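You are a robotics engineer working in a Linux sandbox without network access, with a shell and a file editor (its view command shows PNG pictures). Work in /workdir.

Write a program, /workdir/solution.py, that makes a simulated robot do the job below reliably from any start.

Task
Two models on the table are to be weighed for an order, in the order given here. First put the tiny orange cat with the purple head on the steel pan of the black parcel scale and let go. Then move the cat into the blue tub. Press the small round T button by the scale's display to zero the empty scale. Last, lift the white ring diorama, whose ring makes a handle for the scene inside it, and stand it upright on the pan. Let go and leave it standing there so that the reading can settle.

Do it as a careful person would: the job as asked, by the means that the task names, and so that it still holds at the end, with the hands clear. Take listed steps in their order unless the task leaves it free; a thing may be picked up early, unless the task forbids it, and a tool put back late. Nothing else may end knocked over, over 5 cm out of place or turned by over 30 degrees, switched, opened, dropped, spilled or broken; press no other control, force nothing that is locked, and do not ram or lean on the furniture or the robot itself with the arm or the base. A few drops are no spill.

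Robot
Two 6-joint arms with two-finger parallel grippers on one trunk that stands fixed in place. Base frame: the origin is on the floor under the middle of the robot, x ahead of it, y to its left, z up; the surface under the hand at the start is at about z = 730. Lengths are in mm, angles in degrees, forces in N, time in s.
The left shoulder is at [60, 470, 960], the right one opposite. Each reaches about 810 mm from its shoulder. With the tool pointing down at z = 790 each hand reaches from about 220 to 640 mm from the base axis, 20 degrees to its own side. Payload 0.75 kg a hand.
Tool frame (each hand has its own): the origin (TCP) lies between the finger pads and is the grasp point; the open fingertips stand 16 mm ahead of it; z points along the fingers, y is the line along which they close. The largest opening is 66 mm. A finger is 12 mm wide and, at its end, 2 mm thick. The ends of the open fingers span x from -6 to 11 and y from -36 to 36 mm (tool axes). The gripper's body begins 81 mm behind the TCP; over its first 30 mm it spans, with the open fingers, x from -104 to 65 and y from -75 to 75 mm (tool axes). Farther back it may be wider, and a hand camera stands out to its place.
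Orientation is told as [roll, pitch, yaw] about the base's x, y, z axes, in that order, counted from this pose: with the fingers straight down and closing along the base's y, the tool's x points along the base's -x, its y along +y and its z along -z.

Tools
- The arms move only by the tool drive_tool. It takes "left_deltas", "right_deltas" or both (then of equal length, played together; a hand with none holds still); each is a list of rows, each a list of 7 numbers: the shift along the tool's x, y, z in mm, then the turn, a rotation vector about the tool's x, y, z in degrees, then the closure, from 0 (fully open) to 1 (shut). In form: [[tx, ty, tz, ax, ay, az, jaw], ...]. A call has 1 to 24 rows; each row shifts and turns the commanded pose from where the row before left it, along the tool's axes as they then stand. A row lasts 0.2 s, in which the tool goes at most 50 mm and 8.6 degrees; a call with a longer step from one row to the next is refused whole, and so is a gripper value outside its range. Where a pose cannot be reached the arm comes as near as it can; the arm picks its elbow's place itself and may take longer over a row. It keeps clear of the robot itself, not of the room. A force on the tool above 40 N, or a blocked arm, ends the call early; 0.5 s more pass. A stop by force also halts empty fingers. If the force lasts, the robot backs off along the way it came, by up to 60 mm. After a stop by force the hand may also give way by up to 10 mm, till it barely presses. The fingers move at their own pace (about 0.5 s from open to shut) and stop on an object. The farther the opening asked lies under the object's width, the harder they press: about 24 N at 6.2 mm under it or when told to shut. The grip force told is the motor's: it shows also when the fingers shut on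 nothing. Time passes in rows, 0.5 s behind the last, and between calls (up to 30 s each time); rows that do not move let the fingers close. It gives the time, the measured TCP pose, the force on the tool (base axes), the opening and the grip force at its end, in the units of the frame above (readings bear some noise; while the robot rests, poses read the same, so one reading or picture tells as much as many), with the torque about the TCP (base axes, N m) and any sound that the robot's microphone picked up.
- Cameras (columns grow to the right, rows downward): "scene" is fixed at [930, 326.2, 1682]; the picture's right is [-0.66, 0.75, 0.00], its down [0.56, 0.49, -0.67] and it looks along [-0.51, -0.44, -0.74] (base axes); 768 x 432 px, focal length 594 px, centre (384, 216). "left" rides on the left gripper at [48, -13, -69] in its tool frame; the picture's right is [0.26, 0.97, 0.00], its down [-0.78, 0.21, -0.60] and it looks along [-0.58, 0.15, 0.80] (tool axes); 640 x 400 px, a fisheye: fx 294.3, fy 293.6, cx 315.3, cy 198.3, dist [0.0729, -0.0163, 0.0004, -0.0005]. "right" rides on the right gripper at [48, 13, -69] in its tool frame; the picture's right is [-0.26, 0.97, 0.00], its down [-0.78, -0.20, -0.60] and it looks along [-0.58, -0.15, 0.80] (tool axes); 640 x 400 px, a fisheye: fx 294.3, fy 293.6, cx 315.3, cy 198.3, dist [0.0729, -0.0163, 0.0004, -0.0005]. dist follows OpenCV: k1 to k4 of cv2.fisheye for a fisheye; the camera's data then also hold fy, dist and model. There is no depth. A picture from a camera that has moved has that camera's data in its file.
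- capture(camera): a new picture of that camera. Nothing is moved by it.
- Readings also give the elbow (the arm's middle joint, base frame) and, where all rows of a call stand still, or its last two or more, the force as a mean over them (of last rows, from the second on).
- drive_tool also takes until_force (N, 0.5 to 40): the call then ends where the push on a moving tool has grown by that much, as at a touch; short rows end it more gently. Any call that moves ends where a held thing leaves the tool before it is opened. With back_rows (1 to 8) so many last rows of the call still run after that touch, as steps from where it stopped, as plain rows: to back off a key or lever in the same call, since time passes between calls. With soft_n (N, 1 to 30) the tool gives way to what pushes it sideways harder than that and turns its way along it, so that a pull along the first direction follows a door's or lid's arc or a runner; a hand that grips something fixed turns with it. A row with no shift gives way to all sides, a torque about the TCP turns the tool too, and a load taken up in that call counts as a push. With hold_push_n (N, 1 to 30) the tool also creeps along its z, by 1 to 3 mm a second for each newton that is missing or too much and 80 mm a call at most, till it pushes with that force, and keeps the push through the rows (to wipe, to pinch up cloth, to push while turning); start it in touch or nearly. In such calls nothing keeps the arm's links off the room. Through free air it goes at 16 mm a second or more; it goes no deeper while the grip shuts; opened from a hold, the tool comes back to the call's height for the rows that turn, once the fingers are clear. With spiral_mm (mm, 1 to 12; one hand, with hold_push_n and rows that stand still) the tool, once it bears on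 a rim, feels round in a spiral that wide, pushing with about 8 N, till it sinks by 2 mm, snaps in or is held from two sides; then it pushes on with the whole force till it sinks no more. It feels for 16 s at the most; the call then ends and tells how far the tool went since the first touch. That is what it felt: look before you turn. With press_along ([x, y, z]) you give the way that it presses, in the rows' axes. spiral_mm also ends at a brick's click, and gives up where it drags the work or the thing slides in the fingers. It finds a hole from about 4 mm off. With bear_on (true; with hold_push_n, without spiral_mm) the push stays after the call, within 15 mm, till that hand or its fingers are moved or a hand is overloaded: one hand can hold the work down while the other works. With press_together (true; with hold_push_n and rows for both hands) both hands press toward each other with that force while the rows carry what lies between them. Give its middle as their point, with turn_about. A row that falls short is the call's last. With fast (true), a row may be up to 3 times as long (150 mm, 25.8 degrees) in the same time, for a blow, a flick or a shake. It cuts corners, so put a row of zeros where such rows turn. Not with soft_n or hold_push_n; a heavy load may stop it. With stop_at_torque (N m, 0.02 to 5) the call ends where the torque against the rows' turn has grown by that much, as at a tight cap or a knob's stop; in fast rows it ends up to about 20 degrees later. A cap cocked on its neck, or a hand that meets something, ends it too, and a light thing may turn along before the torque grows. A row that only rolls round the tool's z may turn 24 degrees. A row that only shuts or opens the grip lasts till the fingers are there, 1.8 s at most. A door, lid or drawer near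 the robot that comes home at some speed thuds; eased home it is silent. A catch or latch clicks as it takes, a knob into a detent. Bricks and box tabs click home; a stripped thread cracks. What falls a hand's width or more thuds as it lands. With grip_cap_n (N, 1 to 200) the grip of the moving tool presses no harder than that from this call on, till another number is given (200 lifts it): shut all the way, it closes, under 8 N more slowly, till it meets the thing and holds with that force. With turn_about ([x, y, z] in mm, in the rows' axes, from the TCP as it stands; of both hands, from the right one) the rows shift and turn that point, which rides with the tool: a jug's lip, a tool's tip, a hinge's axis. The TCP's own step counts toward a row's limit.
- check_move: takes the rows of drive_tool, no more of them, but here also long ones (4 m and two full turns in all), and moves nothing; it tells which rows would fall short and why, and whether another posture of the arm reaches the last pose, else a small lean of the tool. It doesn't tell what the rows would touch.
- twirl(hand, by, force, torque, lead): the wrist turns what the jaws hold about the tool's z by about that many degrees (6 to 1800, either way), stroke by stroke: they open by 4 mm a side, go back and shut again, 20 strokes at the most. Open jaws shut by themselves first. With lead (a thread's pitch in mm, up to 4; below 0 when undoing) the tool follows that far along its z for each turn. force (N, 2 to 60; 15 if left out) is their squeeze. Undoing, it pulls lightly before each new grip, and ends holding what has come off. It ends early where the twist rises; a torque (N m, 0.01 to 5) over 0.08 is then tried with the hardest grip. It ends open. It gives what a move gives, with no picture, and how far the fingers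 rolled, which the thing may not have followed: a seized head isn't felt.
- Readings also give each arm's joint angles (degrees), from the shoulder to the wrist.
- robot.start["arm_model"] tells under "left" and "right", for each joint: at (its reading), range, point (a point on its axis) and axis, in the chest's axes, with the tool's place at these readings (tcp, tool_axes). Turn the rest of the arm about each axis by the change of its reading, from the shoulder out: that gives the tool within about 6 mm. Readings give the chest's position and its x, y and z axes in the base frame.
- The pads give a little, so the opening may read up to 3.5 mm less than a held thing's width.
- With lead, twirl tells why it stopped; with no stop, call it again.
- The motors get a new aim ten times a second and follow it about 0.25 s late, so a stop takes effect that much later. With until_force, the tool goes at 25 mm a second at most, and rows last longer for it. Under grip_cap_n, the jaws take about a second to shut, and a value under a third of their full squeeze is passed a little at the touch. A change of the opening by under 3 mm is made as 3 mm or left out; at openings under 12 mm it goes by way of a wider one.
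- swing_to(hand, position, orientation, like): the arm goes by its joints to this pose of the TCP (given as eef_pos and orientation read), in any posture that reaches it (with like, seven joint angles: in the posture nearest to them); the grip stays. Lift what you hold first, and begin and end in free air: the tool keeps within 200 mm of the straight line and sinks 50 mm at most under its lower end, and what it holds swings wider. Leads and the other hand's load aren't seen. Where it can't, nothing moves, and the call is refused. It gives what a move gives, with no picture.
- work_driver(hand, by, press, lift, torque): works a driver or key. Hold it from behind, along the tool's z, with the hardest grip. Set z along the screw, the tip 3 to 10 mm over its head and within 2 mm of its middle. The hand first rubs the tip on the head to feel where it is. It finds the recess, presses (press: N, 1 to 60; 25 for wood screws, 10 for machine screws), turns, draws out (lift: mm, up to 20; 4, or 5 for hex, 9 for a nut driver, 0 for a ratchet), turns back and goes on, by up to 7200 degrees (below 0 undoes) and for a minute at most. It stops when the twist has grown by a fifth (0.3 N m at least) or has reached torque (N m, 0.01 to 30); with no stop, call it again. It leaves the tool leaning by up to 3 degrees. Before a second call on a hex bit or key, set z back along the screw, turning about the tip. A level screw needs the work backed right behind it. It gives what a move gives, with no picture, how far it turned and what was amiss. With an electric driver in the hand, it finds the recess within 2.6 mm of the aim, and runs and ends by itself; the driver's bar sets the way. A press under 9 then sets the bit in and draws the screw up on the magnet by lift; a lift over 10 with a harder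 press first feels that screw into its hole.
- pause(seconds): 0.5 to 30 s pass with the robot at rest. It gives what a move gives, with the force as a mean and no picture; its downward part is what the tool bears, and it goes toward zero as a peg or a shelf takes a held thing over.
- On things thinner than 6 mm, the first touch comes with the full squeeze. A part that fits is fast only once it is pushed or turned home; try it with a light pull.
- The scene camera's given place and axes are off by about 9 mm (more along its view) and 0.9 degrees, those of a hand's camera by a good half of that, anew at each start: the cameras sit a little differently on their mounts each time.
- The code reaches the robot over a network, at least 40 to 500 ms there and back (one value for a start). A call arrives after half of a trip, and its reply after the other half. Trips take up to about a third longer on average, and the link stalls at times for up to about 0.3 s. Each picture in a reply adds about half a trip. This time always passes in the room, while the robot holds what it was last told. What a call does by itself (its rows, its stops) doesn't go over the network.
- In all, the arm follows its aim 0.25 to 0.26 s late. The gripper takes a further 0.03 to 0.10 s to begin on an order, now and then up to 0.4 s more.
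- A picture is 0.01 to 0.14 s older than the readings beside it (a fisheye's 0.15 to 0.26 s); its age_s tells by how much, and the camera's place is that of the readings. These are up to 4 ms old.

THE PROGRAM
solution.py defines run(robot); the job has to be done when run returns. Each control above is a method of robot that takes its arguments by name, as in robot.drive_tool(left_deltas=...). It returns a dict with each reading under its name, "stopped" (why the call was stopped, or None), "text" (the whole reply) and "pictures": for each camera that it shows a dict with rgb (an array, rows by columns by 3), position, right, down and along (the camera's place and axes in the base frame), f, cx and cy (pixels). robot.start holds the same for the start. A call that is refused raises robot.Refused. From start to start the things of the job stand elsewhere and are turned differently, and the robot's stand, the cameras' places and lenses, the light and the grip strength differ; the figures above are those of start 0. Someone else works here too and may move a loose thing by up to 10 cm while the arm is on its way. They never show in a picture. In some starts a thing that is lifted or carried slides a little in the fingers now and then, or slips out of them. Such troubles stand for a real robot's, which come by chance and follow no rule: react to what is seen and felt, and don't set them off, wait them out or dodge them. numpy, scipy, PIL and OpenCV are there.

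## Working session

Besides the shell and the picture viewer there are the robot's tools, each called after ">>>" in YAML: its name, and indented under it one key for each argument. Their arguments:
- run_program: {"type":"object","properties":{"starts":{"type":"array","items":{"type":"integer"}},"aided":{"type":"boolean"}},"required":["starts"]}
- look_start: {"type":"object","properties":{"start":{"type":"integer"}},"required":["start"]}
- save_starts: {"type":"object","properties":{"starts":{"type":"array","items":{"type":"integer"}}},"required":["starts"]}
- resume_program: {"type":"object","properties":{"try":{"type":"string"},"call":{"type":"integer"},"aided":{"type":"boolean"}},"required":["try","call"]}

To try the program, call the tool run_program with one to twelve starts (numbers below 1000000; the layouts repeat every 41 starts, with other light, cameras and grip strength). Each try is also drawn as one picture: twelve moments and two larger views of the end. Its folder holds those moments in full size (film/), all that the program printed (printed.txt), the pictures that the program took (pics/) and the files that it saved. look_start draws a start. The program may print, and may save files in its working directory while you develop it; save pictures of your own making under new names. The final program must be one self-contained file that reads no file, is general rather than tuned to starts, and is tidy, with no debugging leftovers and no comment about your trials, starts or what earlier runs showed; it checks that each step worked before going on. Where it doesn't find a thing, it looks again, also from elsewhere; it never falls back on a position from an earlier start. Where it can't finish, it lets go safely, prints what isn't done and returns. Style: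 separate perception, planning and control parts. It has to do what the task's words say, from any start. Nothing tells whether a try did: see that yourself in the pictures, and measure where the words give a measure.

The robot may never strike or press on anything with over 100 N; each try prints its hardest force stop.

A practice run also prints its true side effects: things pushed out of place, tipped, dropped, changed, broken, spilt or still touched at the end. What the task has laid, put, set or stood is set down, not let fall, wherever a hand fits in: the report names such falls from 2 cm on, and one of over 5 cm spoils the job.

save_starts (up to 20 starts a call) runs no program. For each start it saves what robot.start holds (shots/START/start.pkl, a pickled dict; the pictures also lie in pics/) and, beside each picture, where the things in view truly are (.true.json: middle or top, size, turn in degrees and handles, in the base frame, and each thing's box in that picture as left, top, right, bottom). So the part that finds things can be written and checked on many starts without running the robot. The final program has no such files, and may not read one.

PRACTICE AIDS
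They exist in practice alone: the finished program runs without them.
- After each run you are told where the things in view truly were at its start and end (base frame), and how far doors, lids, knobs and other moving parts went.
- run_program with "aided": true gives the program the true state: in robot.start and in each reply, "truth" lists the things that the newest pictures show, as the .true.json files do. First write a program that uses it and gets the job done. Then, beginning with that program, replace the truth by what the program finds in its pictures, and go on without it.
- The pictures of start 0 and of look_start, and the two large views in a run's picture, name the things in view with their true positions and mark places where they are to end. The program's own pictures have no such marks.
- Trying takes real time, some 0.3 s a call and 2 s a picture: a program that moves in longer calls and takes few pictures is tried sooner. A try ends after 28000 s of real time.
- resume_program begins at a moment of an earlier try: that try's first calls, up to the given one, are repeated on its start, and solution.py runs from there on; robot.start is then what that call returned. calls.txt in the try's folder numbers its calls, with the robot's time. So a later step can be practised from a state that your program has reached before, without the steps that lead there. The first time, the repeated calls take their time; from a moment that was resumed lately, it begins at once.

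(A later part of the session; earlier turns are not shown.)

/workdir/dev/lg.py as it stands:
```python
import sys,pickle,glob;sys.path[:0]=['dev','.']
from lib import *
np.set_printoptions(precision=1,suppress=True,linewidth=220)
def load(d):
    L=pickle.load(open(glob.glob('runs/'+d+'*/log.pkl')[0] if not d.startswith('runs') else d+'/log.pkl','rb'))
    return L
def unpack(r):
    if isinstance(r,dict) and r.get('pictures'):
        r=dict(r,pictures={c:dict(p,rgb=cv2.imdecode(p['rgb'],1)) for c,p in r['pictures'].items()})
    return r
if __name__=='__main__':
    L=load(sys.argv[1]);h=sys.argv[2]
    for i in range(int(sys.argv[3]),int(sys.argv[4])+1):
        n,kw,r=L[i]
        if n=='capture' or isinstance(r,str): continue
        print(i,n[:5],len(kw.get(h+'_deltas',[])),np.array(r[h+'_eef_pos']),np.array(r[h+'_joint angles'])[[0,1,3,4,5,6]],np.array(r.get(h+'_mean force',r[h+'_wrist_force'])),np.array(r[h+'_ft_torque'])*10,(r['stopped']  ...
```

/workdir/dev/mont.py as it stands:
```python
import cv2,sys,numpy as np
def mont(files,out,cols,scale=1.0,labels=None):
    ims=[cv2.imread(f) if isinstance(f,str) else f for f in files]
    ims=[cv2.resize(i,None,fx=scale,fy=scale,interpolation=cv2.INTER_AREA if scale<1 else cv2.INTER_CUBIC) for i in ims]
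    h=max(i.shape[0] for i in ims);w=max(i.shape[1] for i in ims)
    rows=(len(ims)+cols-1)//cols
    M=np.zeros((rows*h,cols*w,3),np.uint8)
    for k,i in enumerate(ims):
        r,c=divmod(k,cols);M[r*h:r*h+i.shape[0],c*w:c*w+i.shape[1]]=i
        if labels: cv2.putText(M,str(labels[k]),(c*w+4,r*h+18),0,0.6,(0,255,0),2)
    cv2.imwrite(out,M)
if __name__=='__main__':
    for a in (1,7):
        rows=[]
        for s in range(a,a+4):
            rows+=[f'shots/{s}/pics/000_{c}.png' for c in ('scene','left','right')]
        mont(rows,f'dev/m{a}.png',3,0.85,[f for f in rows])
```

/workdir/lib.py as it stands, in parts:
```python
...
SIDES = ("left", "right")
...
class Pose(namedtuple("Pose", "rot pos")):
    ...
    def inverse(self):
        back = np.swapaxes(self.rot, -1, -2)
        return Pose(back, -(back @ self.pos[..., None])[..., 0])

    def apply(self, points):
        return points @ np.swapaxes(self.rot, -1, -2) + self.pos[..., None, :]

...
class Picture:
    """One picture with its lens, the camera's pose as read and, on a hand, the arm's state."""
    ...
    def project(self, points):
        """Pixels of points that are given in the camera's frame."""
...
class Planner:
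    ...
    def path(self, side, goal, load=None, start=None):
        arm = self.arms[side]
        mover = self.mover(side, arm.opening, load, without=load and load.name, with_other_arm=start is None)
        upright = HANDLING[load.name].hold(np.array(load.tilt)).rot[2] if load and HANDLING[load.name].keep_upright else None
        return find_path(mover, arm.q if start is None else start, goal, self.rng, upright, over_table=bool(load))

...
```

```bash
cd /workdir && sed -n 130,330p runs/010_start33/notes.txt | grep -v "feel over" | cut -c1-190 | head -150
```

```text
[94 t261] follow right pace 45 err [ 0.6  0.7 -0.7] F [-12. -17.  -4.] elbow 66 w 48.0 
[95 t261] digest right ff3 scale[ 3.  -0.7] ring[ 1.3 -0.6] tub[ 6.8 -2.2] 
[96 t261] digest scene ff0 scale[ 3.  -0.8] ring[ 1.4 -0.7] tub[ 6.7 -2.3] 
[97 t266] follow right pace 45 err [ 0.   0.5 -0. ] F [ -9. -22.  -3.] elbow 55 w 48.0 
[98 t266] digest right ff3 scale[ 3.6 -1.3] cat[ 2.6 -1.6] 
[99 t270] follow right pace 45 err [ 0.4 -0.5 -0.7] F [-1. -2.  4.] elbow 48 w 48.0 
[100 t270] digest right ff3 cat[ 1.7 -1.4] 
[101 t274] follow right pace 10 err [ 0.  -0.9  0. ] F [11. 25. -6.] elbow 49 w 48.0 
[102 t277] follow right pace 10 err [-0.   2.4  1.9] F [-2. -6.  5.] elbow 47 w 48.0 
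[103 t278] follow right pace 10 err [ 0.3 -0.8 -0.9] F [2. 6. 4.] elbow 48 w 48.0 
[104 t278] digest right ff3 cat[ 1.5 -1.3] 
[105 t282] follow right pace 10 err [-2.8 -3.4 -3.4] F [-11. -23.   5.] elbow 47 w 48.0 
[106 t284] follow right pace 10 err [3.4 0.5 1.3] F [-2. -1. -7.] elbow 46 w 48.0 
[107 t286] follow right pace 10 err [1.6 3.2 3. ] F [ 9. 21. -8.] elbow 46 w 48.0 
[108 t288] follow right pace 10 err [-0.  -0.  -0.1] F [ 12.  25. -10.] elbow 47 w 48.0 
[109 t290] follow right pace 10 err [-2.4 -3.9 -3.4] F [-11. -24.   6.] elbow 47 w 48.0 
[110 t292] follow right pace 10 err [-1.9 -2.1 -3.5] F [ -9. -20.   5.] elbow 46 w 48.0 
[111 t293] follow right pace 10 err [0.9 3.9 3.5] F [ 2.  5. -5.] elbow 45 w 48.0 
[112 t295] follow right pace 10 err [-0.1  2.9  1. ] F [12. 27. -8.] elbow 46 w 48.0 
[113 t298] grip right 0 -> 18.9 
[114 t302] follow right pace 10 err [0.8 0.  1.3] F [11. 26. -8.] elbow 46 w 18.9 
[114 t302] path right 4 (0.5s)
[114 t302] set_down right pos [ 442.5 -172.2  768.5] az/tilt [-50.  15.] q [ 44.8  53.3  73.9 -18.9  55.1 105.8] height -1 nodes 4 (1.2s)
[115 t307] follow right pace 26 err [-2.   0.7 -1. ] F [10. 20. -4.] elbow 52 w 18.9 
[116 t307] digest right ff3 scale[ 3.8 -1.6] 
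[117 t312] follow right pace 26 err [ 0.3 -0.9  1. ] F [-3. -1.  3.] elbow 59 w 18.9 
[118 t312] digest right ff3 scale[ 3.6 -1.7] ring[ 2.6 -1.6] tub[ 7.5 -3.3] 
[119 t317] follow right pace 26 err [0.1 0.1 0.7] F [2. 4. 6.] elbow 73 w 18.9 
[120 t317] digest right ff3 
[121 t317] digest scene ff0 ring[ 2.6 -1.8] tub[ 7.3 -3.5] 
[122 t322] follow right pace 10 err [ 0.4  0.2 -0.4] F [3. 3. 5.] elbow 74 w 18.9 
[128 t332] lower True at -11.8 of first 
[129 t335] grip right 48 -> 48.3 
[130 t339] follow right pace 10 err [-1.7 -4.6 -2.2] F [-1. -2. -8.] elbow 74 w 48.3 
[131 t339] digest right ff3 cat*[1.8 2.2] 
[132 t343] pick_up None (1.7s)
[132 t343] path right NONE (1.4s)
[132 t343] path right NONE (1.6s)
[132 t343] path right NONE (2.0s)
[132 t343] path right NONE (1.9s)
[132 t343] path right NONE (1.3s)
[132 t343] path right NONE (1.6s)
[132 t343] path right NONE (1.9s)
[132 t343] path right NONE (1.9s)
[132 t343] pick_up_to_put_aside None (15.8s)
[133 t362] grip right 66 -> 66.0 
[133 t362] view right [ 439.8 -171.8  768. ] -> [ 35.8  54.8  49.5   2.2  74.2 116.9] (0.3s)
[133 t362] path right 2 (0.0s)
[134 t366] follow right pace 45 err [-0.9 -0.5 -1.5] F [-22. -15.  -1.] elbow 50 w 66.0 
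[135 t366] digest right ff3 scale[ 3.2 -2.3] cat*[4.1 0.7] 
[135 t366] pick_up None (1.8s)
[135 t366] path right NONE (1.5s)
[135 t366] path right NONE (1.5s)
[135 t366] path right NONE (2.0s)
[135 t366] path right NONE (2.0s)
[135 t366] path right NONE (1.3s)
[135 t366] path right NONE (1.7s)
[135 t366] path right NONE (2.0s)
[135 t366] path right NONE (2.1s)
[135 t366] pick_up_to_put_aside None (16.5s)
[135 t366] grip right 66 -> 66.0 
[135 t366] view right [ 442.1 -173.3  768. ] -> [  11.    69.1   44.    39.7   86.  -118.8] (0.3s)
[135 t366] path right 2 (0.1s)
[138 t400] follow right pace 45 err [0.4 0.2 0.3] F [-26.  -4.   4.] elbow 43 w 66.0 
[139 t400] digest right ff3 scale[ 3.2 -2.3] 
[140 t400] digest scene ff0 scale[ 3.  -2.1] tub[ 6.8 -3.9] cat*[4.4 0.1] 
[140 t400] grip right 66 -> 66.0 
[140 t400] view right [ 442.4 -173.9  768. ] -> [ 61.3  21.1 131.2 -90.1  31.1 134.8] (0.4s)
[140 t400] path right 3 (0.1s)
[144 t421] follow right pace 45 err [ 2.1  3.1 -0.3] F [  6.  12. -10.] elbow 130 w 66.0 
[145 t421] digest right ff3 tub[ 6.9 -4.2] cat[3.8 0.3] 
[145 t421] pick_up None (1.5s)
[145 t421] pick_up_to_put_aside None (0.1s)
[145 t421] grip right 66 -> 66.0 
[145 t421] view right [ 441.8 -173.7  768. ] -> [  15.3   27.7  127.9   97.    35.4 -144.1] (0.3s)
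[145 t421] path right 3 (0.1s)
[149 t443] follow right pace 45 err [ 0.  -0.7 -0.1] F [4. 3. 6.] elbow 128 w 66.0 
[150 t443] digest right ff3 scale[ 2.7 -2.2] cat*[4.4 0.4] 
[150 t443] pick_up None (1.5s)
[150 t443] path right NONE (1.2s)
[150 t443] path right NONE (1.3s)
[150 t443] path right NONE (1.6s)
[150 t443] path right NONE (1.6s)
[150 t443] path right NONE (1.1s)
[150 t443] path right NONE (1.6s)
[150 t443] path right NONE (1.6s)
[150 t443] path right NONE (1.8s)
[150 t443] pick_up_to_put_aside None (13.8s)
[150 t443] grip right 66 -> 66.0 
[150 t443] view right [ 442.4 -173.6  768. ] -> [ 34.1  56.6  47.   -0.4  76.7 130.8] (0.3s)
[150 t443] path right 2 (0.1s)
[153 t476] follow right pace 45 err [-8.9 -1.2 -9.6] F [-22. -15.  -1.] elbow 49 w 66.0 
[154 t476] digest right ff3 scale[ 2.6 -2.1] cat*[4.7 0.2] 
[154 t476] pick_up None (1.6s)
[154 t476] path right NONE (1.3s)
[154 t476] path right NONE (1.4s)
[154 t476] path right NONE (1.7s)
[154 t476] path right NONE (1.8s)
[154 t476] path right NONE (1.5s)
[154 t476] path right NONE (1.2s)
[154 t476] path right NONE (1.8s)
[154 t476] path right NONE (1.7s)
[154 t476] pick_up_to_put_aside None (14.2s)
[154 t476] grip right 66 -> 66.0 
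[154 t476] view right [ 442.7 -173.8  768. ] -> [ 33.4  55.7  44.3   1.   78.9 127.3] (0.3s)
[154 t476] path right 2 (0.0s)
[155 t495] follow right pace 45 err [ 2.  -0.4 13.8] F [ 2.  1. -8.] elbow 44 w 66.0 
[156 t495] digest right ff3 scale[ 2.6 -2.1] cat*[5.1 0.1] 
[156 t495] pick_up None (1.6s)
[156 t495] path right NONE (1.3s)
[156 t495] path right NONE (1.4s)
[156 t495] path right NONE (1.8s)
[156 t495] path right NONE (1.8s)
[156 t495] path right NONE (1.5s)
[156 t495] path right NONE (1.2s)
[156 t495] path right NONE (1.8s)
[156 t495] path right NONE (1.6s)
[156 t495] pick_up_to_put_aside None (14.4s)
[156 t495] grip right 66 -> 66.0 
[156 t495] view right [ 443.1 -173.9  768. ] -> [ 33.6  54.2  50.4   7.   72.1 113.2] (0.3s)
[156 t495] path right 2 (0.0s)
[157 t515] follow right pace 45 err [3.5 2.1 6.3] F [23. 15. -1.] elbow 49 w 66.0 
[158 t515] digest right ff3 scale[ 2.6 -2.1] 
[159 t515] digest scene ff0 ring[ 2.1 -2.2] tub[ 6.6 -4.3] 
[159 t515] grip right 66 -> 66.0 
[159 t515] view right [ 443.  -174.1  768. ] -> [ 30.9  53.   48.6  -0.4  78.1 158.3] (0.3s)
[159 t515] path right 2 (0.0s)
[160 t521] follow right pace 45 err [-0.6 -0.7 -4.9] F [16. 11. -4.] elbow 50 w 66.0 
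[161 t521] digest right ff3 scale[ 2.5 -2.2] 
[162 t521] digest scene ff0 tub[ 6.5 -4.2] cat*[ 5.1 -0.2] 
[162 t521] path right 2 (0.2s)
[165 t536] follow right pace 45 err [ 1.3 -0.3  3.1] F [13.  3.  7.] elbow 109 w 66.0 
[166 t538] grip left 66 -> 66.0 
[166 t538] view left [ 414.7 -189.7  768. ] -> [-91.5  55.4  54.6  43.5  62.8 -94.2] (0.0s)
[166 t538] path left 2 (0.1s)
[169 t551] follow left pace 45 err [-0.4 -1.3 -0.1] F [ 1. 22.  2.] elbow 55 w 66.0 
[170 t551] digest left ff3 scale[ 2.4 -2.1] tub*[ 22.9 -12.2] cat[ 5.1 -0.3] 
[170 t551] pick_up None (1.4s)
[170 t551] pick_up_to_put_aside None (0.2s)
[170 t551] path left 2 (0.1s)
[173 t567] follow left pace 45 err [ 0.9 -0.4 -0.6] F [13. -3.  4.] elbow 109 w 66.0 
[173 t567] grip right 66 -> 66.0 
[173 t567] view right [ 443.1 -174.3  768. ] -> [ 71.3  41.9 101.2 -58.   56.4 134.1] (0.3s)
[173 t567] path right 2 (0.1s)
[175 t579] follow right pace 45 err [-2.3 -4.5 -2.3] F [-3. -9.  5.] elbow 102 w 66.0 
[176 t579] digest right ff3 scale[ 2.4 -2.2] tub[21.5 -8.9] 
[177 t579] digest scene ff0 scale[ 2.4 -2.2] ring[ 2.  -2.1] tub*[ 3.2 -4.3] cat*[ 5.2 -0.4] 
[177 t579] grip right 66 -> 66.0 
[177 t579] view right [ 443.2 -174.4  768. ] -> [  14.2   65.7   45.7   37.2   86.1 -118.5] (0.4s)
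[177 t579] path right 3 (0.1s)
```

```bash
cd /workdir && cat runs/010_start33/printed.txt | cut -c1-250 | tail -40; sed -n 305,420p runs/010_start33/notes.txt | grep -v "feel over" | grep -v "^.*path\|grip right 66\|view" | cut -c1-170 | head -60; cat dev/p3.py
```

```text
Trying again: the cat is not where it was
Trying again: no grip on the cat was found
Trying again: no grip on the cat was found
Trying again: no grip on the cat was found
Trying again: no grip on the cat was found
Trying again: no grip on the cat was found
Trying again: no grip on the cat was found
Trying again: no grip on the cat was found
Trying again: stopped in row 1 (right hand): the force on the tool passed its limit at 40 N (the readings are from after the stop); the commanded pose is now the measured one
Not done (the cat can't be found): move the cat into the tub; zero the scale; stand the ring on the pan.
calls 261, pictures 83, t 817, real 1209
[195 t631] follow right pace 10 err [ 1.8  1.3 -0.4] F [12.  7. -8.] elbow 61 w 16.5 
[195 t631] set_down right pos [ 712.5 -331.   788.3] az/tilt [-10.  25.] q [ 15.4  74.9  28.7 -13.4  53.9  30.9] height 32 nodes 3 (0.2s)
[197 t638] follow right pace 26 err [-3.8 -2.3 -0.9] F [-23. -10.   2.] elbow 49 w 16.5 
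[198 t638] digest right ff3 scale[ 2.5 -2.1] 
[199 t638] digest scene ff0 scale[ 2.6 -2.1] ring[ 2.2 -2.1] tub[ 3.1 -4.2] 
[201 t648] follow right pace 26 err [-0.5  1.7 -1.3] F [-28. -10.  -0.] elbow 36 w 16.5 
[202 t648] digest right ff3 tub[ 2.1 -2.4] 
[203 t653] follow right pace 26 err [ 0.9 -0.   3.1] F [-19.  -4.   2.] elbow 27 w 16.5 
[204 t653] digest right ff3 
[205 t653] digest scene ff0 scale[ 2.6 -2.1] tub[ 2.3 -2.7] 
[206 t657] follow right pace 10 err [ 1. -2.  0.] F [-5. -2.  4.] elbow 26 w 16.5 
[207 t660] follow right pace 10 err [2.  1.4 1.8] F [-4. -1.  5.] elbow 27 w 16.5 
[213 t669] lower False at -16.9 of first 
[214 t671] STOPPED stopped in row 1 (right hand): the force on the tool passed its limit at 40 N (the readings are from after the stop); the commanded pose is now the mea
[214 t671] setback in grip stopped in row 1 (right hand): the force on the tool passed its limit at 40 N (the readings are from after the stop); the commanded pose is now
[216 t676] follow right pace 10 err [-1.8  1.2 -5.7] F [26.  7. -5.] elbow 34 w 48.3 
[219 t688] follow right pace 45 err [-0.8 -0.4  0.9] F [18.  2. -5.] elbow 42 w 66.0 
[220 t688] digest right ff3 tub[ 2.4 -2.5] 
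[221 t688] digest scene ff0 scale[ 2.6 -2.1] tub[ 2.4 -2.8] cat*[  4.6 -11.6]LYING 
[224 t703] follow right pace 45 err [ 0.6  9.1 -1.7] F [30. -4. -4.] elbow 47 w 65.7 
[225 t703] digest right ff3 tub[ 2.5 -3. ] 
[226 t703] digest scene ff0 scale[ 2.6 -2.1] tub[ 2.6 -3.2] cat[  4.7 -11.5]LYING 
[228 t716] follow right pace 45 err [0.5 0.7 0.7] F [14.  0.  6.] elbow 110 w 66.0 
[228 t716] grip left 66 -> 66.0 
[229 t716] digest scene ff0 scale[ 2.6 -2.1] tub[ 2.6 -3.3] cat[  4.8 -11.4]LYING 
[229 t716] grip left 66 -> 66.0 
[230 t716] digest scene ff0 scale[ 2.6 -2.1] tub[ 2.6 -3.3] cat[  4.8 -11.4]LYING 
[232 t728] follow right pace 45 err [-2.2 -9.2  0.4] F [-28.   4.   2.] elbow 42 w 66.0 
[233 t728] digest right ff3 tub[ 2.5 -3.3] 
[234 t728] digest scene ff0 scale[ 2.6 -2.1] tub[ 2.5 -3.3] cat[  4.8 -11.4]LYING 
[235 t732] follow right pace 45 err [ 2.4 -0.   3.3] F [31. -3. -6.] elbow 45 w 66.0 
[236 t732] digest right ff3 tub[ 2.4 -3.3] 
[237 t732] digest scene ff0 scale[ 2.6 -2.1] tub[ 2.5 -3.3] cat[  4.8 -11.3]LYING 
[239 t745] follow right pace 45 err [ 1.   2.1 -0.5] F [15.  1.  4.] elbow 110 w 66.0 
[239 t745] grip left 66 -> 66.0 
[240 t745] digest scene ff0 scale[ 2.6 -2. ] tub[ 2.5 -3.3] cat[  4.8 -11.3]LYING 
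[240 t745] grip left 66 -> 66.0 
[242 t758] follow left pace 45 err [ 2.   2.  -7.3] F [-8. 24.  1.] elbow 40 w 66.0 
[243 t758] digest left ff3 scale[ 2.6 -2. ] tub[ 4.3 -4.1] 
[244 t758] digest scene ff0 scale[ 2.6 -2. ] tub[ 4.3 -4. ] cat[  5.2 -11.5]LYING 
[247 t772] follow left pace 45 err [ 3.8 -3.1 -2.4] F [13. -2.  4.] elbow 109 w 66.0 
[249 t783] follow right pace 45 err [-1.6 -1.6  0.7] F [1. 1. 6.] elbow 114 w 66.0 
[250 t783] digest right ff3 scale[ 2.5 -1.9] ring[ 2.1 -2. ] 
[251 t783] digest scene ff0 scale[ 2.5 -1.9] tub[ 4.4 -3.7] cat[  5.2 -11.4]LYING 
[252 t783] digest scene ff0 scale[ 2.5 -1.9] tub[ 4.3 -3.7] cat[  5.2 -11.4]LYING 
[254 t796] follow right pace 45 err [-4.9  2.7 -4.5] F [ 5.  1. -4.] elbow 111 w 66.0 
[254 t796] grip left 66 -> 66.0 
[256 t805] follow left pace 45 err [-0.1  2.1 -3.7] F [-20.   5.   3.] elbow 60 w 66.0 
[257 t805] digest left ff3 
[258 t805] digest scene ff0 scale[ 422. -172.] tub[ 4.3 -3.7] cat[  5.3 -11.3]LYING 
[258 t805] grip left 66 -> 66.0 
[259 t805] digest scene ff0 scale[ 422. -172.] tub[ 4.2 -3.7] cat[  5.3 -11.3]LYING 
[261 t817] follow left pace 45 err [2.3 2.9 1. ] F [14. -2.  3.] elbow 109 w 66.0 
# the planner on true layouts
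import sys,pickle,time;sys.path[:0]=['dev','.']
from p1 import *
class A:
    def __init__(s,h): s.chain=CH[h];s.opening=66;s.q=None
def make(s):
    P,g=setup(s);S=Sight(CH,{h:tool_reading(st,h).inverse()@Picture(h,st['pictures'][h]).read_pose for h in SIDES});S.ground=g
    for k in('scale','ring','tub'): S.expect(k,standing(P[k]))
    S.expect('cat',standing(P['cat']));arms={h:A(h) for h in SIDES};pl=Planner(S,arms);pl.trust_map()
    for h in SIDES: arms[h].q=pl.rest_posture(h)
    return S,pl,arms
if __name__=='__main__':
  for s in (map(int,sys.argv[1:]) if sys.argv[1:] else range(41)):
    S,pl,arms=make(s);out='%2d'%s;t0=time.time()
    for e in(CAT_TO_PAN,CAT_TO_TUB,RING_TO_PAN):
        out+=' |'
        for leg in range(4):
            for h in SIDES: arms[h].q=pl.rest_posture(h);arms[h].opening=HANDLING[e.thing].opening
            r=pl.pick_up(e.thing,e.spots(S.pose(e.support)))
            if e.thing=='cat' and r is None: r=pl.pick_up_to_put_aside('ring',pan_spots_for_ring(S.pose('scale'))) or r
            if r is None: out+=' NOGRIP';break
            aim,load=r;H=HANDLING[load.name];a=arms[aim.side];out+=' '+load.name[0].upper()
            if pl.path(aim.side,pl.posture(aim,back=HOVER)) is None: out+=' NOAPPROACH'
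            a.q=pl.posture(aim,up=H.lift);el=a.q[2];a.opening=21 if load.name=='cat' else 44
            r=pl.set_down(load,None,load.relay) if load.relay else pl.set_down(load,e.support,e.spots(S.pose(e.support)))
            if r is None: out+=' NOPLACE';break
            aim,h,path=r;out+=' %s t%3.0f e%3.0f'%(aim.side[0],load.tilt/DEG,min(el,path[-1][2])/DEG)+(' h%2.0f'%h if e is CAT_TO_TUB else '')
            p=pl._frame(aim.anchor)@aim.tool@H.hold(np.array(load.tilt)).inverse();S.expect(load.name,standing([*p.pos[:2],S.level(p.pos),p.yaw]))
            if not load.relay: break
            out+=' > %s'%p.pos[:2]
    print(out,'%.0fs'%(time.time()-t0),flush=True)
```

View /workdir/runs/010_start33/film.png

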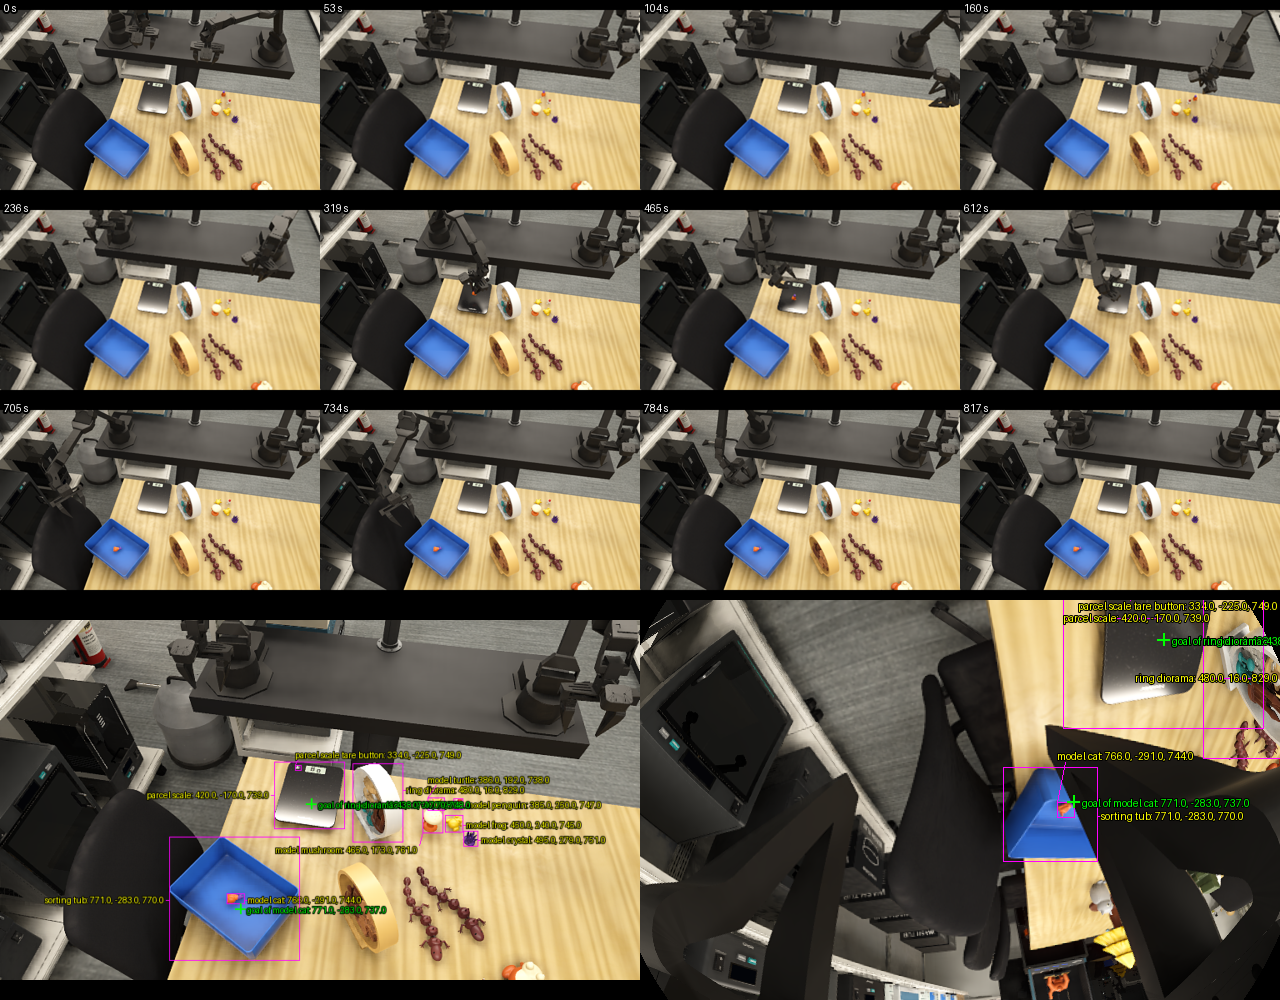

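```bash
cd /workdir && export OMP_NUM_THREADS=1 && python3 dev/lg.py runs/010_start33 right 200 217; python3 - <<'E'
import sys;sys.path[:0]=['dev','.']
from lg import *
from mont import mont
ims=[];lab=[]
for d,calls in (('runs/010_start33',[100,104,131,135]),('runs/010_start7',None),('runs/010_start2',None)):
    L=load(d)
    for i,(n,kw,r) in enumerate(L):
        if n!='capture' or kw['camera']=='scene': continue
        t=[t for t in r['truth'] if t['name']=='model cat']
        if not t: continue
        b=t[0].get('box') or t[0].get('boxes') or t[0].get('picture_box')
        if i<3 or b is None: print(t[0]);break
        b=b if not isinstance(b,dict) else list(b.values())[0]
        if b[2]-b[0]>45:
            r=unpack(r);im=r['pictures'][kw['camera']]['rgb'][...,::-1].copy();c=((b[0]+b[2])/2,(b[1]+b[3])/2);h=int(max(b[2]-b[0],b[3]-b[1])*.6)
            ims.append(cv2.resize(cv2.getRectSubPix(im,(2*h,2*h),c),(240,240),interpolation=cv2.INTER_CUBIC));lab.append('%s:%d'%(d[-2:],i))
print(len(ims))
if ims: mont(ims[:24],'dev/a.png',6,1,lab)
E
```

```text
200 drive 24 [ 653.1 -262.1  852.5] [20.8 52.5 47.5 -5.3 62.9 -4.6] [-27.8 -10.6   0.6] [0.6 0.8 0.2] 
201 drive 3 [ 653.2 -262.   852.6] [20.8 52.5 47.5 -5.3 62.9 -4.6] [-27.9 -10.3  -0.1] [0.5 0.4 0.4] 
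203 drive 20 [ 710.9 -329.5  841.7] [ 15.4  59.4  38.3 -12.6  59.2  29.6] [-16.   -3.8   3.3] [ 0.5  1.7 -0.1] 
206 drive 5 [ 709.7 -328.5  837.7] [ 15.5  60.   37.7 -12.7  59.8  29.7] [-8.5 -2.7  3.2] [-0.9  2.3 -0.5] 
207 drive 10 [ 710.8 -325.   807.5] [ 15.8  62.8  38.  -13.2  56.8  31. ] [-2.8 -1.3  4.8] [-0.3  3.5 -0.9] 
208 drive 3 [ 710.9 -324.9  805.5] [ 15.9  62.9  38.3 -13.3  56.3  31.2] [5.9 1.4 5.1] [-0.1  3.5 -0.7] 
209 drive 3 [ 711.2 -324.4  802.8] [ 15.9  63.1  38.4 -13.3  55.9  31.3] [6.6 1.7 5.3] [-0.3  3.5 -0.8] 
210 drive 3 [ 711.3 -324.1  799.6] [ 15.9  63.4  38.4 -13.4  55.6  31.3] [6.8 1.6 5.1] [-0.2  3.2 -0.7] 
211 drive 3 [ 711.1 -324.3  796.5] [ 15.9  63.7  38.4 -13.4  55.4  31.4] [3.3 0.5 5.3] [ 0.   3.3 -0.7] 
212 drive 3 [ 709.2 -324.9  791.4] [ 15.9  63.7  39.4 -13.5  54.7  31.6] [9.3 2.5 4. ] [-0.2  3.5 -0.8] 
213 drive 3 [ 709.1 -324.7  788.8] [ 15.9  63.9  39.4 -13.5  54.5  31.7] [-3.  -1.   5.1] [ 0.   3.6 -0.8] 
214 drive 7 [ 710.  -325.6  793.3] [ 15.9  63.6  39.2 -13.7  54.9  31.6] [8.4 3.3 3.4] [-0.7  1.8 -0.5] stopped in row 1 (
215 swing 0 [ 708.8 -326.2  790.1] [ 15.9  63.6  39.8 -14.   54.5  32. ] [24.3  6.2 -1.4] [-0.3  2.8 -0.4] 
216 drive 17 [ 697.5 -322.6  835.1] [ 16.5  56.6  44.9 -13.8  56.4  32.2] [25.7  7.  -6.1] [ 0.3 -2.8  0.8] 
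217 drive 3 [ 696.9 -322.8  836. ] [ 16.5  56.3  45.3 -13.8  56.3  32.2] [33.9  9.8 -4.4] [-1.9  3.  -0.6] 
{'name': 'model cat', 'centre': [332.0, 221.0, 750.0], 'size': [24.0, 24.0, 40.0], 'yaw': 4.0, 'tilt': 0, 'foot_top_z': [730.0, 770.0]}
{'name': 'model cat', 'centre': [325.0, 127.0, 750.0], 'size': [24.0, 24.0, 40.0], 'yaw': 139.0, 'tilt': 0, 'foot_top_z': [730.0, 770.0]}
{'name': 'model cat', 'centre': [423.0, 107.0, 750.0], 'size': [24.0, 24.0, 40.0], 'yaw': -165.0, 'tilt': 0, 'foot_top_z': [730.0, 770.0]}
0
```

```bash
cd /workdir && export OMP_NUM_THREADS=1 && (python3 dev/p3.py $(seq 0 20) > dev/p3a.txt 2>&1 &  python3 dev/p3.py $(seq 21 40) > dev/p3b.txt 2>&1; wait); cat dev/p3a.txt dev/p3b.txt
```

```text
 0 | C l t 25 e 45 > [370. -70.] C r t  0 e 65 | C r t 20 e 30 h14 | R r t-55 e 37 16s
 1 | C r t  5 e 49 | C r t-25 e 35 h14 | R r t 50 e 44 10s
 2 | C l t 40 e 47 | C r t 35 e 43 h 0 | R r t-55 e 42 4s
 3 | C l t 30 e 43 | C r t  5 e 43 h 0 | R r t-45 e 37 8s
 4 | C r t 25 e 50 | C r t 40 e 41 h 0 | R l t 65 e 40 6s
 5 | C r t 45 e 54 | C r t 45 e 40 h14 | R l t 65 e 40 8s
 6 | C r t-30 e 75 | C r t-25 e 30 h14 | R l t 65 e 40 8s
 7 | C r t 35 e 49 | C r t 45 e 45 h 0 | R r t-25 e 42 12s
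 8 | C r t  5 e 58 | C r t 35 e 45 h 0 | R l t 55 e 41 7s
 9 | C l t  5 e 47 > [310. -40.] C r t-10 e 76 | C r t 40 e 47 h 0 | R r t-45 e 40 16s
10 | C r t 20 e 44 | C r t-30 e 32 h26 | R r t-25 e 45 10s
11 | C l t 45 e 48 | C r t 25 e 27 h32 | R r t-45 e 38 10s
12 | C r t  0 e 56 | C r t 20 e 39 h 0 | R l t 55 e 41 7s
13 | C r t  0 e 49 | C r t-30 e 37 h20 | R l t 25 e 41 > [370. -10.] R r t 10 e 43 15s
14 | C l t  0 e 60 > [310. 110.] C r t 15 e 32 | C r t  0 e 47 h 0 | R r t-15 e 48 22s
15 | C r t  5 e 46 | C r t 20 e 42 h 0 | R r t-35 e 44 7s
16 | C l t 45 e 46 | C r t 40 e 44 h 0 | R r t-55 e 40 4s
17 | R r t 50 e 32 > [610. -40.] C r t 25 e 49 | C r t 30 e 32 h32 | R r t 50 e 44 21s
18 | C r t 30 e 40 | C r t 20 e 46 h 0 | R r t-15 e 45 16s
19 | C r t 20 e 47 | C r t 35 e 32 h20 | R r t 50 e 41 9s
20 | C r t  0 e 61 | C r t-25 e 38 h14 | R r t 25 e 46 13s
21 | C r t 15 e 44 | C r t 15 e 48 h 0 | R l t 35 e 43 > [340. -40.] R r t  0 e 49 17s
22 | C r t 30 e 46 | C r t-25 e 33 h14 | R l t 40 e 45 > [370. -40.] R r t  5 e 47 13s
23 | C r t 35 e 47 | C r t 45 e 43 h 0 | R l t 65 e 39 4s
24 | C l t 45 e 49 | C r t-30 e 34 h20 | R l t 65 e 40 12s
25 | C r t 10 e 51 | C r t 35 e 36 h14 | R r t-40 e 43 10s
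26 | C l t 30 e 43 | C r t 50 e 43 h14 | R l t 55 e 41 11s
27 | C r t 40 e 49 | C r t 30 e 41 h 0 | R r t-50 e 43 5s
28 | C r t 40 e 51 | C r t 40 e 42 h 0 | R l t 40 e 41 > [370. -10.] R r t 15 e 47 11s
29 | C r t-20 e 47 | C r t 30 e 37 h 0 | R l t 65 e 42 6s
30 | C r t 20 e 37 | C r t 35 e 31 h32 | R r t 15 e 46 8s
31 | C l t 40 e 47 | C r t 35 e 35 h32 | R l t 65 e 42 8s
32 | C r t 50 e 49 | C r t 50 e 44 h14 | R r t-35 e 43 10s
33 | C l t  5 e 80 > [370. 110.] C r t 35 e 49 | C r t 25 e 26 h32 | R r t 35 e 45 16s
34 | C r t 20 e 47 | C r t 40 e 43 h 0 | R r t-55 e 37 6s
35 | C l t  0 e 93 > [310. 140.] C r t 25 e 37 | C r t 40 e 42 h 0 | R r t-15 e 43 26s
36 | C r t 15 e 39 | C r t 45 e 43 h 0 | R r t-15 e 46 14s
37 | C r t 35 e 46 | C r t 35 e 46 h 0 | R r t 25 e 44 7s
38 | C r t 25 e 44 | C r t 45 e 41 h 7 | R l t 65 e 42 11s
39 | C r t 40 e 70 | C r t 30 e 39 h 0 | R l t 65 e 40 5s
40 | C l t  5 e 83 > [310.  80.] C r t 15 e 45 | C r t 40 e 42 h 0 | R r t-50 e 38 16s
```

```bash
cd /workdir && export OMP_NUM_THREADS=1 && cat > dev/k1.py <<'E'
import sys;sys.path[:0]=['dev','.']
from lg import *
from mont import mont
ims=[];lab=[]
for d in ('runs/010_start33','runs/010_start7','runs/010_start2','runs/010_start13','runs/010_start17','runs/010_start26'):
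    L=load(d)
    for i,(n,kw,r) in enumerate(L):
        if n!='capture' or kw['camera']=='scene': continue
        t=[t for t in r['truth'] if t['name']=='model cat']
        if not t: continue
        p=r['pictures'][kw['camera']]
        dist=np.linalg.norm(np.array(p['position'])-t[0]['centre'])
        if dist<175 and dist>88:
            r=unpack(r);P=Picture(kw['camera'],r['pictures'][kw['camera']]);c=P.project(P.read_pose.inverse().apply(np.array([t[0]['centre']],float)))[0]
            h=int(294*42/dist);im=P.rgb[...,::-1].copy()
            ims.append(cv2.resize(cv2.getRectSubPix(im,(2*h,2*h),tuple(map(float,c))),(240,240),interpolation=cv2.INTER_CUBIC));lab.append('%s:%d %d'%(d[-2:],i,dist))
print(len(ims))
mont(ims[:36],'dev/a.png',6,1,lab)
E
python3 dev/k1.py
```

```text
67
```

View /workdir/dev/a.png

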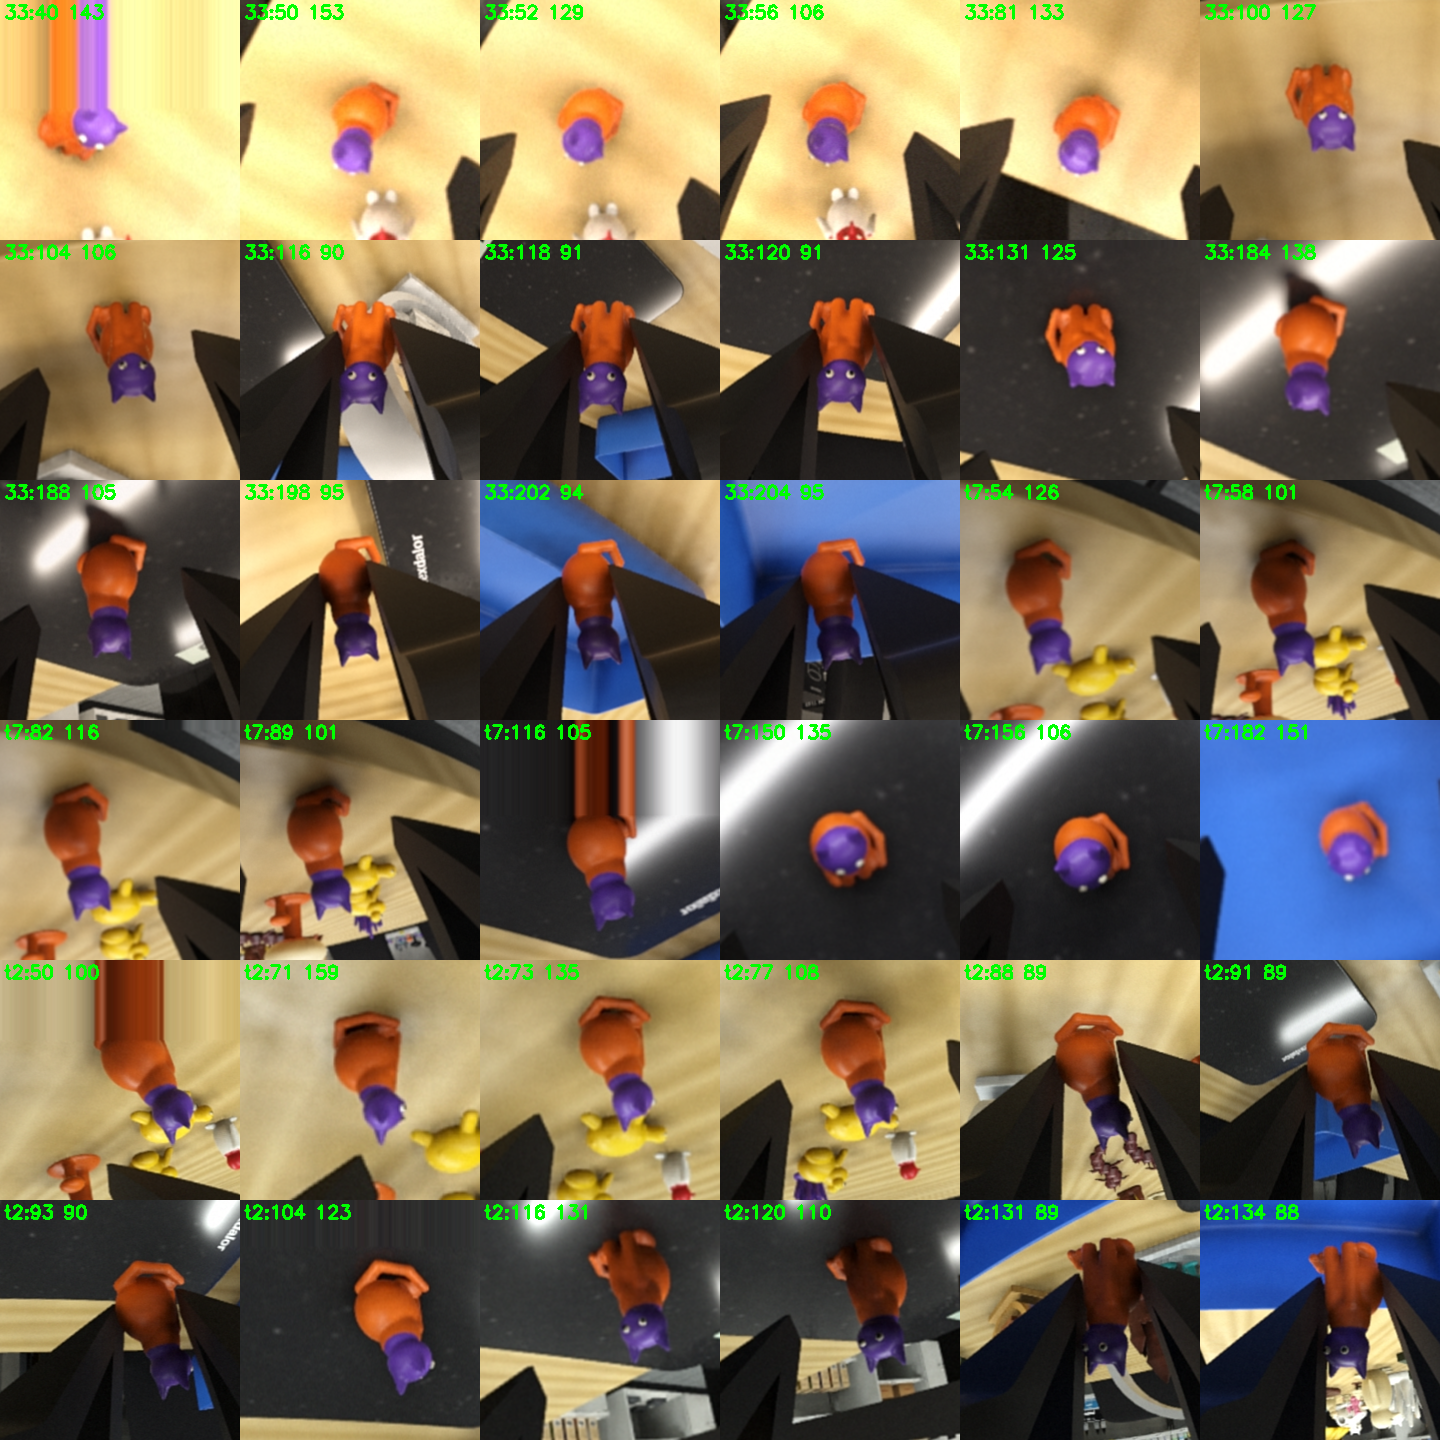

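```bash
cd /workdir && export OMP_NUM_THREADS=1 && cat > dev/k2.py <<'E'
import sys;sys.path[:0]=['dev','.']
from lg import *
for d in sys.argv[1:]:
    L=load(d);last={};print(d)
    for i,(n,kw,r) in enumerate(L):
        if isinstance(r,str) or n not in('capture','start'): continue
        w=[r.get(h+'_grip_width') for h in SIDES]
        seen={}
        for t in r.get('truth') or []:
            if t['name'] in('parcel scale','ring diorama','sorting tub','model cat') and t['name'] not in seen:
                seen[t['name']]=1;c=np.array(t['centre']+[t['yaw'],t['tilt']])
                if t['name'] in last and np.linalg.norm(c-last[t['name']])>4 and c[2]<835 and not(t['name']=='model cat' and c[2]>772): print('  ',i,t['name'],last[t['name']],'->',c,w)
                if not(c[2]>=835 or t['name']=='model cat' and c[2]>772): last[t['name']]=c
E
python3 dev/k2.py runs/009_start4 runs/010_start{2,7,13,17,26,33}
```

```text
runs/009_start4
   79 model cat [317. 109. 750. 155.   0.] -> [ 439. -167.  768.   41.    0.] [None, None]
   122 model cat [ 439. -167.  768.   41.    0.] -> [ 689. -167.  754.  -89.    0.] [None, None]
runs/010_start2
   50 model cat [ 423.  107.  750. -165.    0.] -> [ 348.  123.  750. -154.    0.] [None, None]
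   104 model cat [ 348.  123.  750. -154.    0.] -> [ 440. -171.  768.   73.    0.] [None, None]
   151 model cat [ 440. -171.  768.   73.    0.] -> [ 721. -304.  754.  -71.    0.] [None, None]
runs/010_start7
   116 model cat [325. 127. 750. 139.   0.] -> [ 436. -173.  768.   71.    0.] [None, None]
   182 model cat [ 436. -173.  768.   71.    0.] -> [ 690. -240.  754.  -80.    0.] [None, None]
runs/010_start13
   73 model cat [ 333.    2.  750. -144.    0.] -> [ 441. -172.  768.  177.    0.] [None, None]
   106 model cat [ 441. -172.  768.  177.    0.] -> [ 713. -213.  745.   77.   95.] [None, None]
   174 ring diorama [507.  39. 829. -40.   0.] -> [ 339.   -3.  829. -100.    0.] [None, None]
runs/010_start17
   92 ring diorama [395. -32. 829. -36.   0.] -> [620. -42. 829.  51.   0.] [None, None]
   132 model cat [324. 109. 750.  -8.   0.] -> [ 436. -222.  768. -138.    0.] [None, None]
   167 model cat [ 436. -222.  768. -138.    0.] -> [ 729. -343.  754.    4.    0.] [None, None]
runs/010_start26
   74 model cat [274. 179. 750. -83.   0.] -> [ 368. -127.  768.  132.    0.] [None, None]
   122 model cat [ 368. -127.  768.  132.    0.] -> [ 693. -257.  754.   -8.    0.] [None, None]
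runs/010_start33
   40 model cat [332. 221. 750.   4.   0.] -> [352. 288. 750.   6.   0.] [None, None]
   81 model cat [352. 288. 750.   6.   0.] -> [335.  50. 750. -96.   0.] [None, None]
   131 model cat [335.  50. 750. -96.   0.] -> [ 438. -174.  768. -155.    0.] [None, None]
   220 model cat [ 438. -174.  768. -155.    0.] -> [ 766. -291.  744.   38.   99.] [None, None]
```

```bash
cd /workdir && for s in 009_start4 010_start7 010_start33 010_start17; do echo $s; grep -o "^\[[0-9]* \|digest [a-z]*\|tub\*\?\[[^]]*\]" runs/$s/notes.txt | tr '\n' ' ' | grep -o "\[[0-9]*  digest [a-z]* tub[^]]*\]" | sed 's/  digest / /; s/\[ */[/g; s/  */ /g' | cut -c2- | head -45 | tr '\n' ';'; echo; done
```

```text
009_start4
0 scene tub*[694. -214.];0 right tub[694. -202.];8 right tub[3.3 -9.5];10 right tub[5.3 -10. ];12 right tub*[-0.4 -2.4];16 right tub*[13. -16.6];18 right tub[7.2 -14.1];29 left tub[7.3 -12.5];31 left tub[9.2 -12.3];41 scene tub*[-1.8 -9.4];43 right tub[0.9 -7.4];44 scene tub[0.6 -7.9];46 right tub[0.3 -7.3];47 scene tub[0.2 -7.5];49 right tub[1.7 -7.1];64 right tub[2. -7.3];65 scene tub[1.9 -7. ];69 right tub[2.2 -6.3];82 right tub[2.3 -5.7];83 scene tub[2.2 -5.9];94 scene tub[2.1 -5.7];104 right tub[1.9 -5.8];107 right tub[1.9 -5.7];126 right tub[3. -7.];127 scene tub[2.9 -7.2];129 right tub[2.9 -7.2];130 scene tub[2.8 -7.3];132 right tub[2.8 -7.1];160 scene tub[2.9 -7.2];163 scene tub[2.8 -7.2];167 left tub[2.8 -7.2];169 left tub[2.7 -7.1];174 left tub[2.7 -7.1];181 scene tub[2.6 -7.2];184 scene tub[2.6 -7.2];186 left tub[2.6 -7.1];187 scene tub[2.5 -7.2];197 left tub[2.5 -7.2];198 scene tub[2.5 -7.2];202 left tub[2.5 -7.2];203 scene tub[2.4 -7.2];209 left tub[2.4 -7.2];210 scene tub[2.4 -7.2];214 left tub[2.4 -7.2];215 scene tub[2.3 -7.3];
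010_start7
12 right tub*[3.7 11.2];16 right tub*[21.6 18.8];19 right tub[23.1 8.4];24 left tub[21. 10.3];26 left tub*[3.9 4.7];29 left tub[9.5 3.9];31 left tub[12. 3.8];34 left tub[11.6 2. ];39 right tub[12. 3.6];42 right tub[10.2 4.2];43 scene tub[11.4 5.4];45 right tub[11.2 5.4];46 scene tub[11.6 5.7];48 right tub[12.1 6.6];49 scene tub[12.1 6.6];52 scene tub[12.4 6.7];67 right tub[12.5 7.1];68 scene tub[12.8 7.6];70 right tub[12.5 7.6];71 scene tub[12.6 7.8];73 right tub[12.5 7.8];74 scene tub[12.5 7.7];76 right tub[12.4 8. ];77 scene tub[12.4 8. ];80 scene tub[12.4 8. ];97 right tub[12.2 7.9];98 scene tub[12.1 7.8];101 scene tub[12. 7.7];104 scene tub[12. 7.6];116 right tub[12. 7.9];120 right tub[11.4 7.7];126 scene tub[12.3 8.6];133 left tub*[29.5 2.9];193 scene tub*[13.1 9.8];209 right tub[12.9 9.8];211 right tub[11.3 9.7];213 right tub[10.7 8.8];217 right tub[10.5 8.2];230 scene tub[10.7 8.5];232 right tub[10.4 8.3];233 scene tub[10.6 8.5];245 right tub[10.5 8.1];
010_start33
0 scene tub*[770. -303.];0 right tub[768. -293.];7 right tub[2.8 -5. ];11 right tub[4.1 -2. ];14 right tub[5.5 -1.4];20 left tub[4.3 1. ];23 left tub[4.7 1.5];26 left tub[5.6 -0.6];30 left tub[5.8 -0.3];33 left tub[5.9 -0.1];35 left tub[6.2 -0.3];36 scene tub[5.9 -0. ];41 scene tub[5.4 -0.6];63 scene tub[5.3 -0.6];66 scene tub[5.1 -0.9];86 right tub[6.3 -1.9];87 scene tub[6.2 -1.9];89 right tub[6. -1.9];90 scene tub[6. -1.9];92 right tub[6.2 -2. ];93 scene tub[6. -2.2];95 right tub[6.8 -2.2];96 scene tub[6.7 -2.3];118 right tub[7.5 -3.3];121 scene tub[7.3 -3.5];140 scene tub[6.8 -3.9];145 right tub[6.9 -4.2];159 scene tub[6.6 -4.3];162 scene tub[6.5 -4.2];170 left tub*[22.9 -12.2];176 right tub[21.5 -8.9];177 scene tub*[3.2 -4.3];199 scene tub[3.1 -4.2];202 right tub[2.1 -2.4];205 scene tub[2.3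 -2.7];220 right tub[2.4 -2.5];221 scene tub[2.4 -2.8];225 right tub[2.5 -3. ];226 scene tub[2.6 -3.2];229 scene tub[2.6 -3.3];230 scene tub[2.6 -3.3];233 right tub[2.5 -3.3];234 scene tub[2.5 -3.3];236 right tub[2.4 -3.3];237 scene tub[2.5 -3.3];
010_start17
0 scene tub*[769. -297.];0 right tub[769. -297.];6 right tub[3.9 -3.4];13 right tub[1.9 -1.8];20 left tub[2.6 -5.2];23 left tub[1.2 -8. ];26 left tub[1.2 -8.2];28 left tub[1.9 -9. ];32 left tub[1.1 -7.8];36 right tub[1. -8.];37 scene tub[0.4 -7.2];39 right tub[0.1 -7.2];40 scene tub[-0.5 -7.1];42 right tub[-0.8 -7.2];43 scene tub[-1. -6.7];45 right tub[-1. -6.7];46 scene tub[-1.2 -6.3];48 right tub[-1.3 -6.1];49 scene tub[-1.5 -5.9];51 right tub[-1.6 -5.9];52 scene tub[-1.7 -5.6];54 right tub[-1.1 -5.6];55 scene tub[-1.3 -5.5];60 right tub[-1.2 -5.4];61 scene tub[-1.3 -5.2];71 scene tub[-1.4 -5. ];75 scene tub[-1.5 -4.9];79 scene tub[-1.6 -4.8];96 scene tub[-2.2 -4.4];99 scene tub[-2.6 -4.7];117 scene tub[-3. -4.7];119 right tub[-2.9 -4.8];120 scene tub[-3. -4.8];151 scene tub[-2.5 -7. ];154 scene tub[-2.6 -7. ];157 scene tub[-2.7 -6.9];171 right tub[-5.8 -6.1];172 scene tub[-6.6 -6.5];174 right tub[-6.6 -6.5];175 scene tub[-6.8 -6.7];177 right tub[-6.8 -6.7];178 scene tub[-6.9 -6.8];195 right tub[-6.9 -6.7];196 scene tub[-7. -6.8];198 right tub[-6.8 -6.8];
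```

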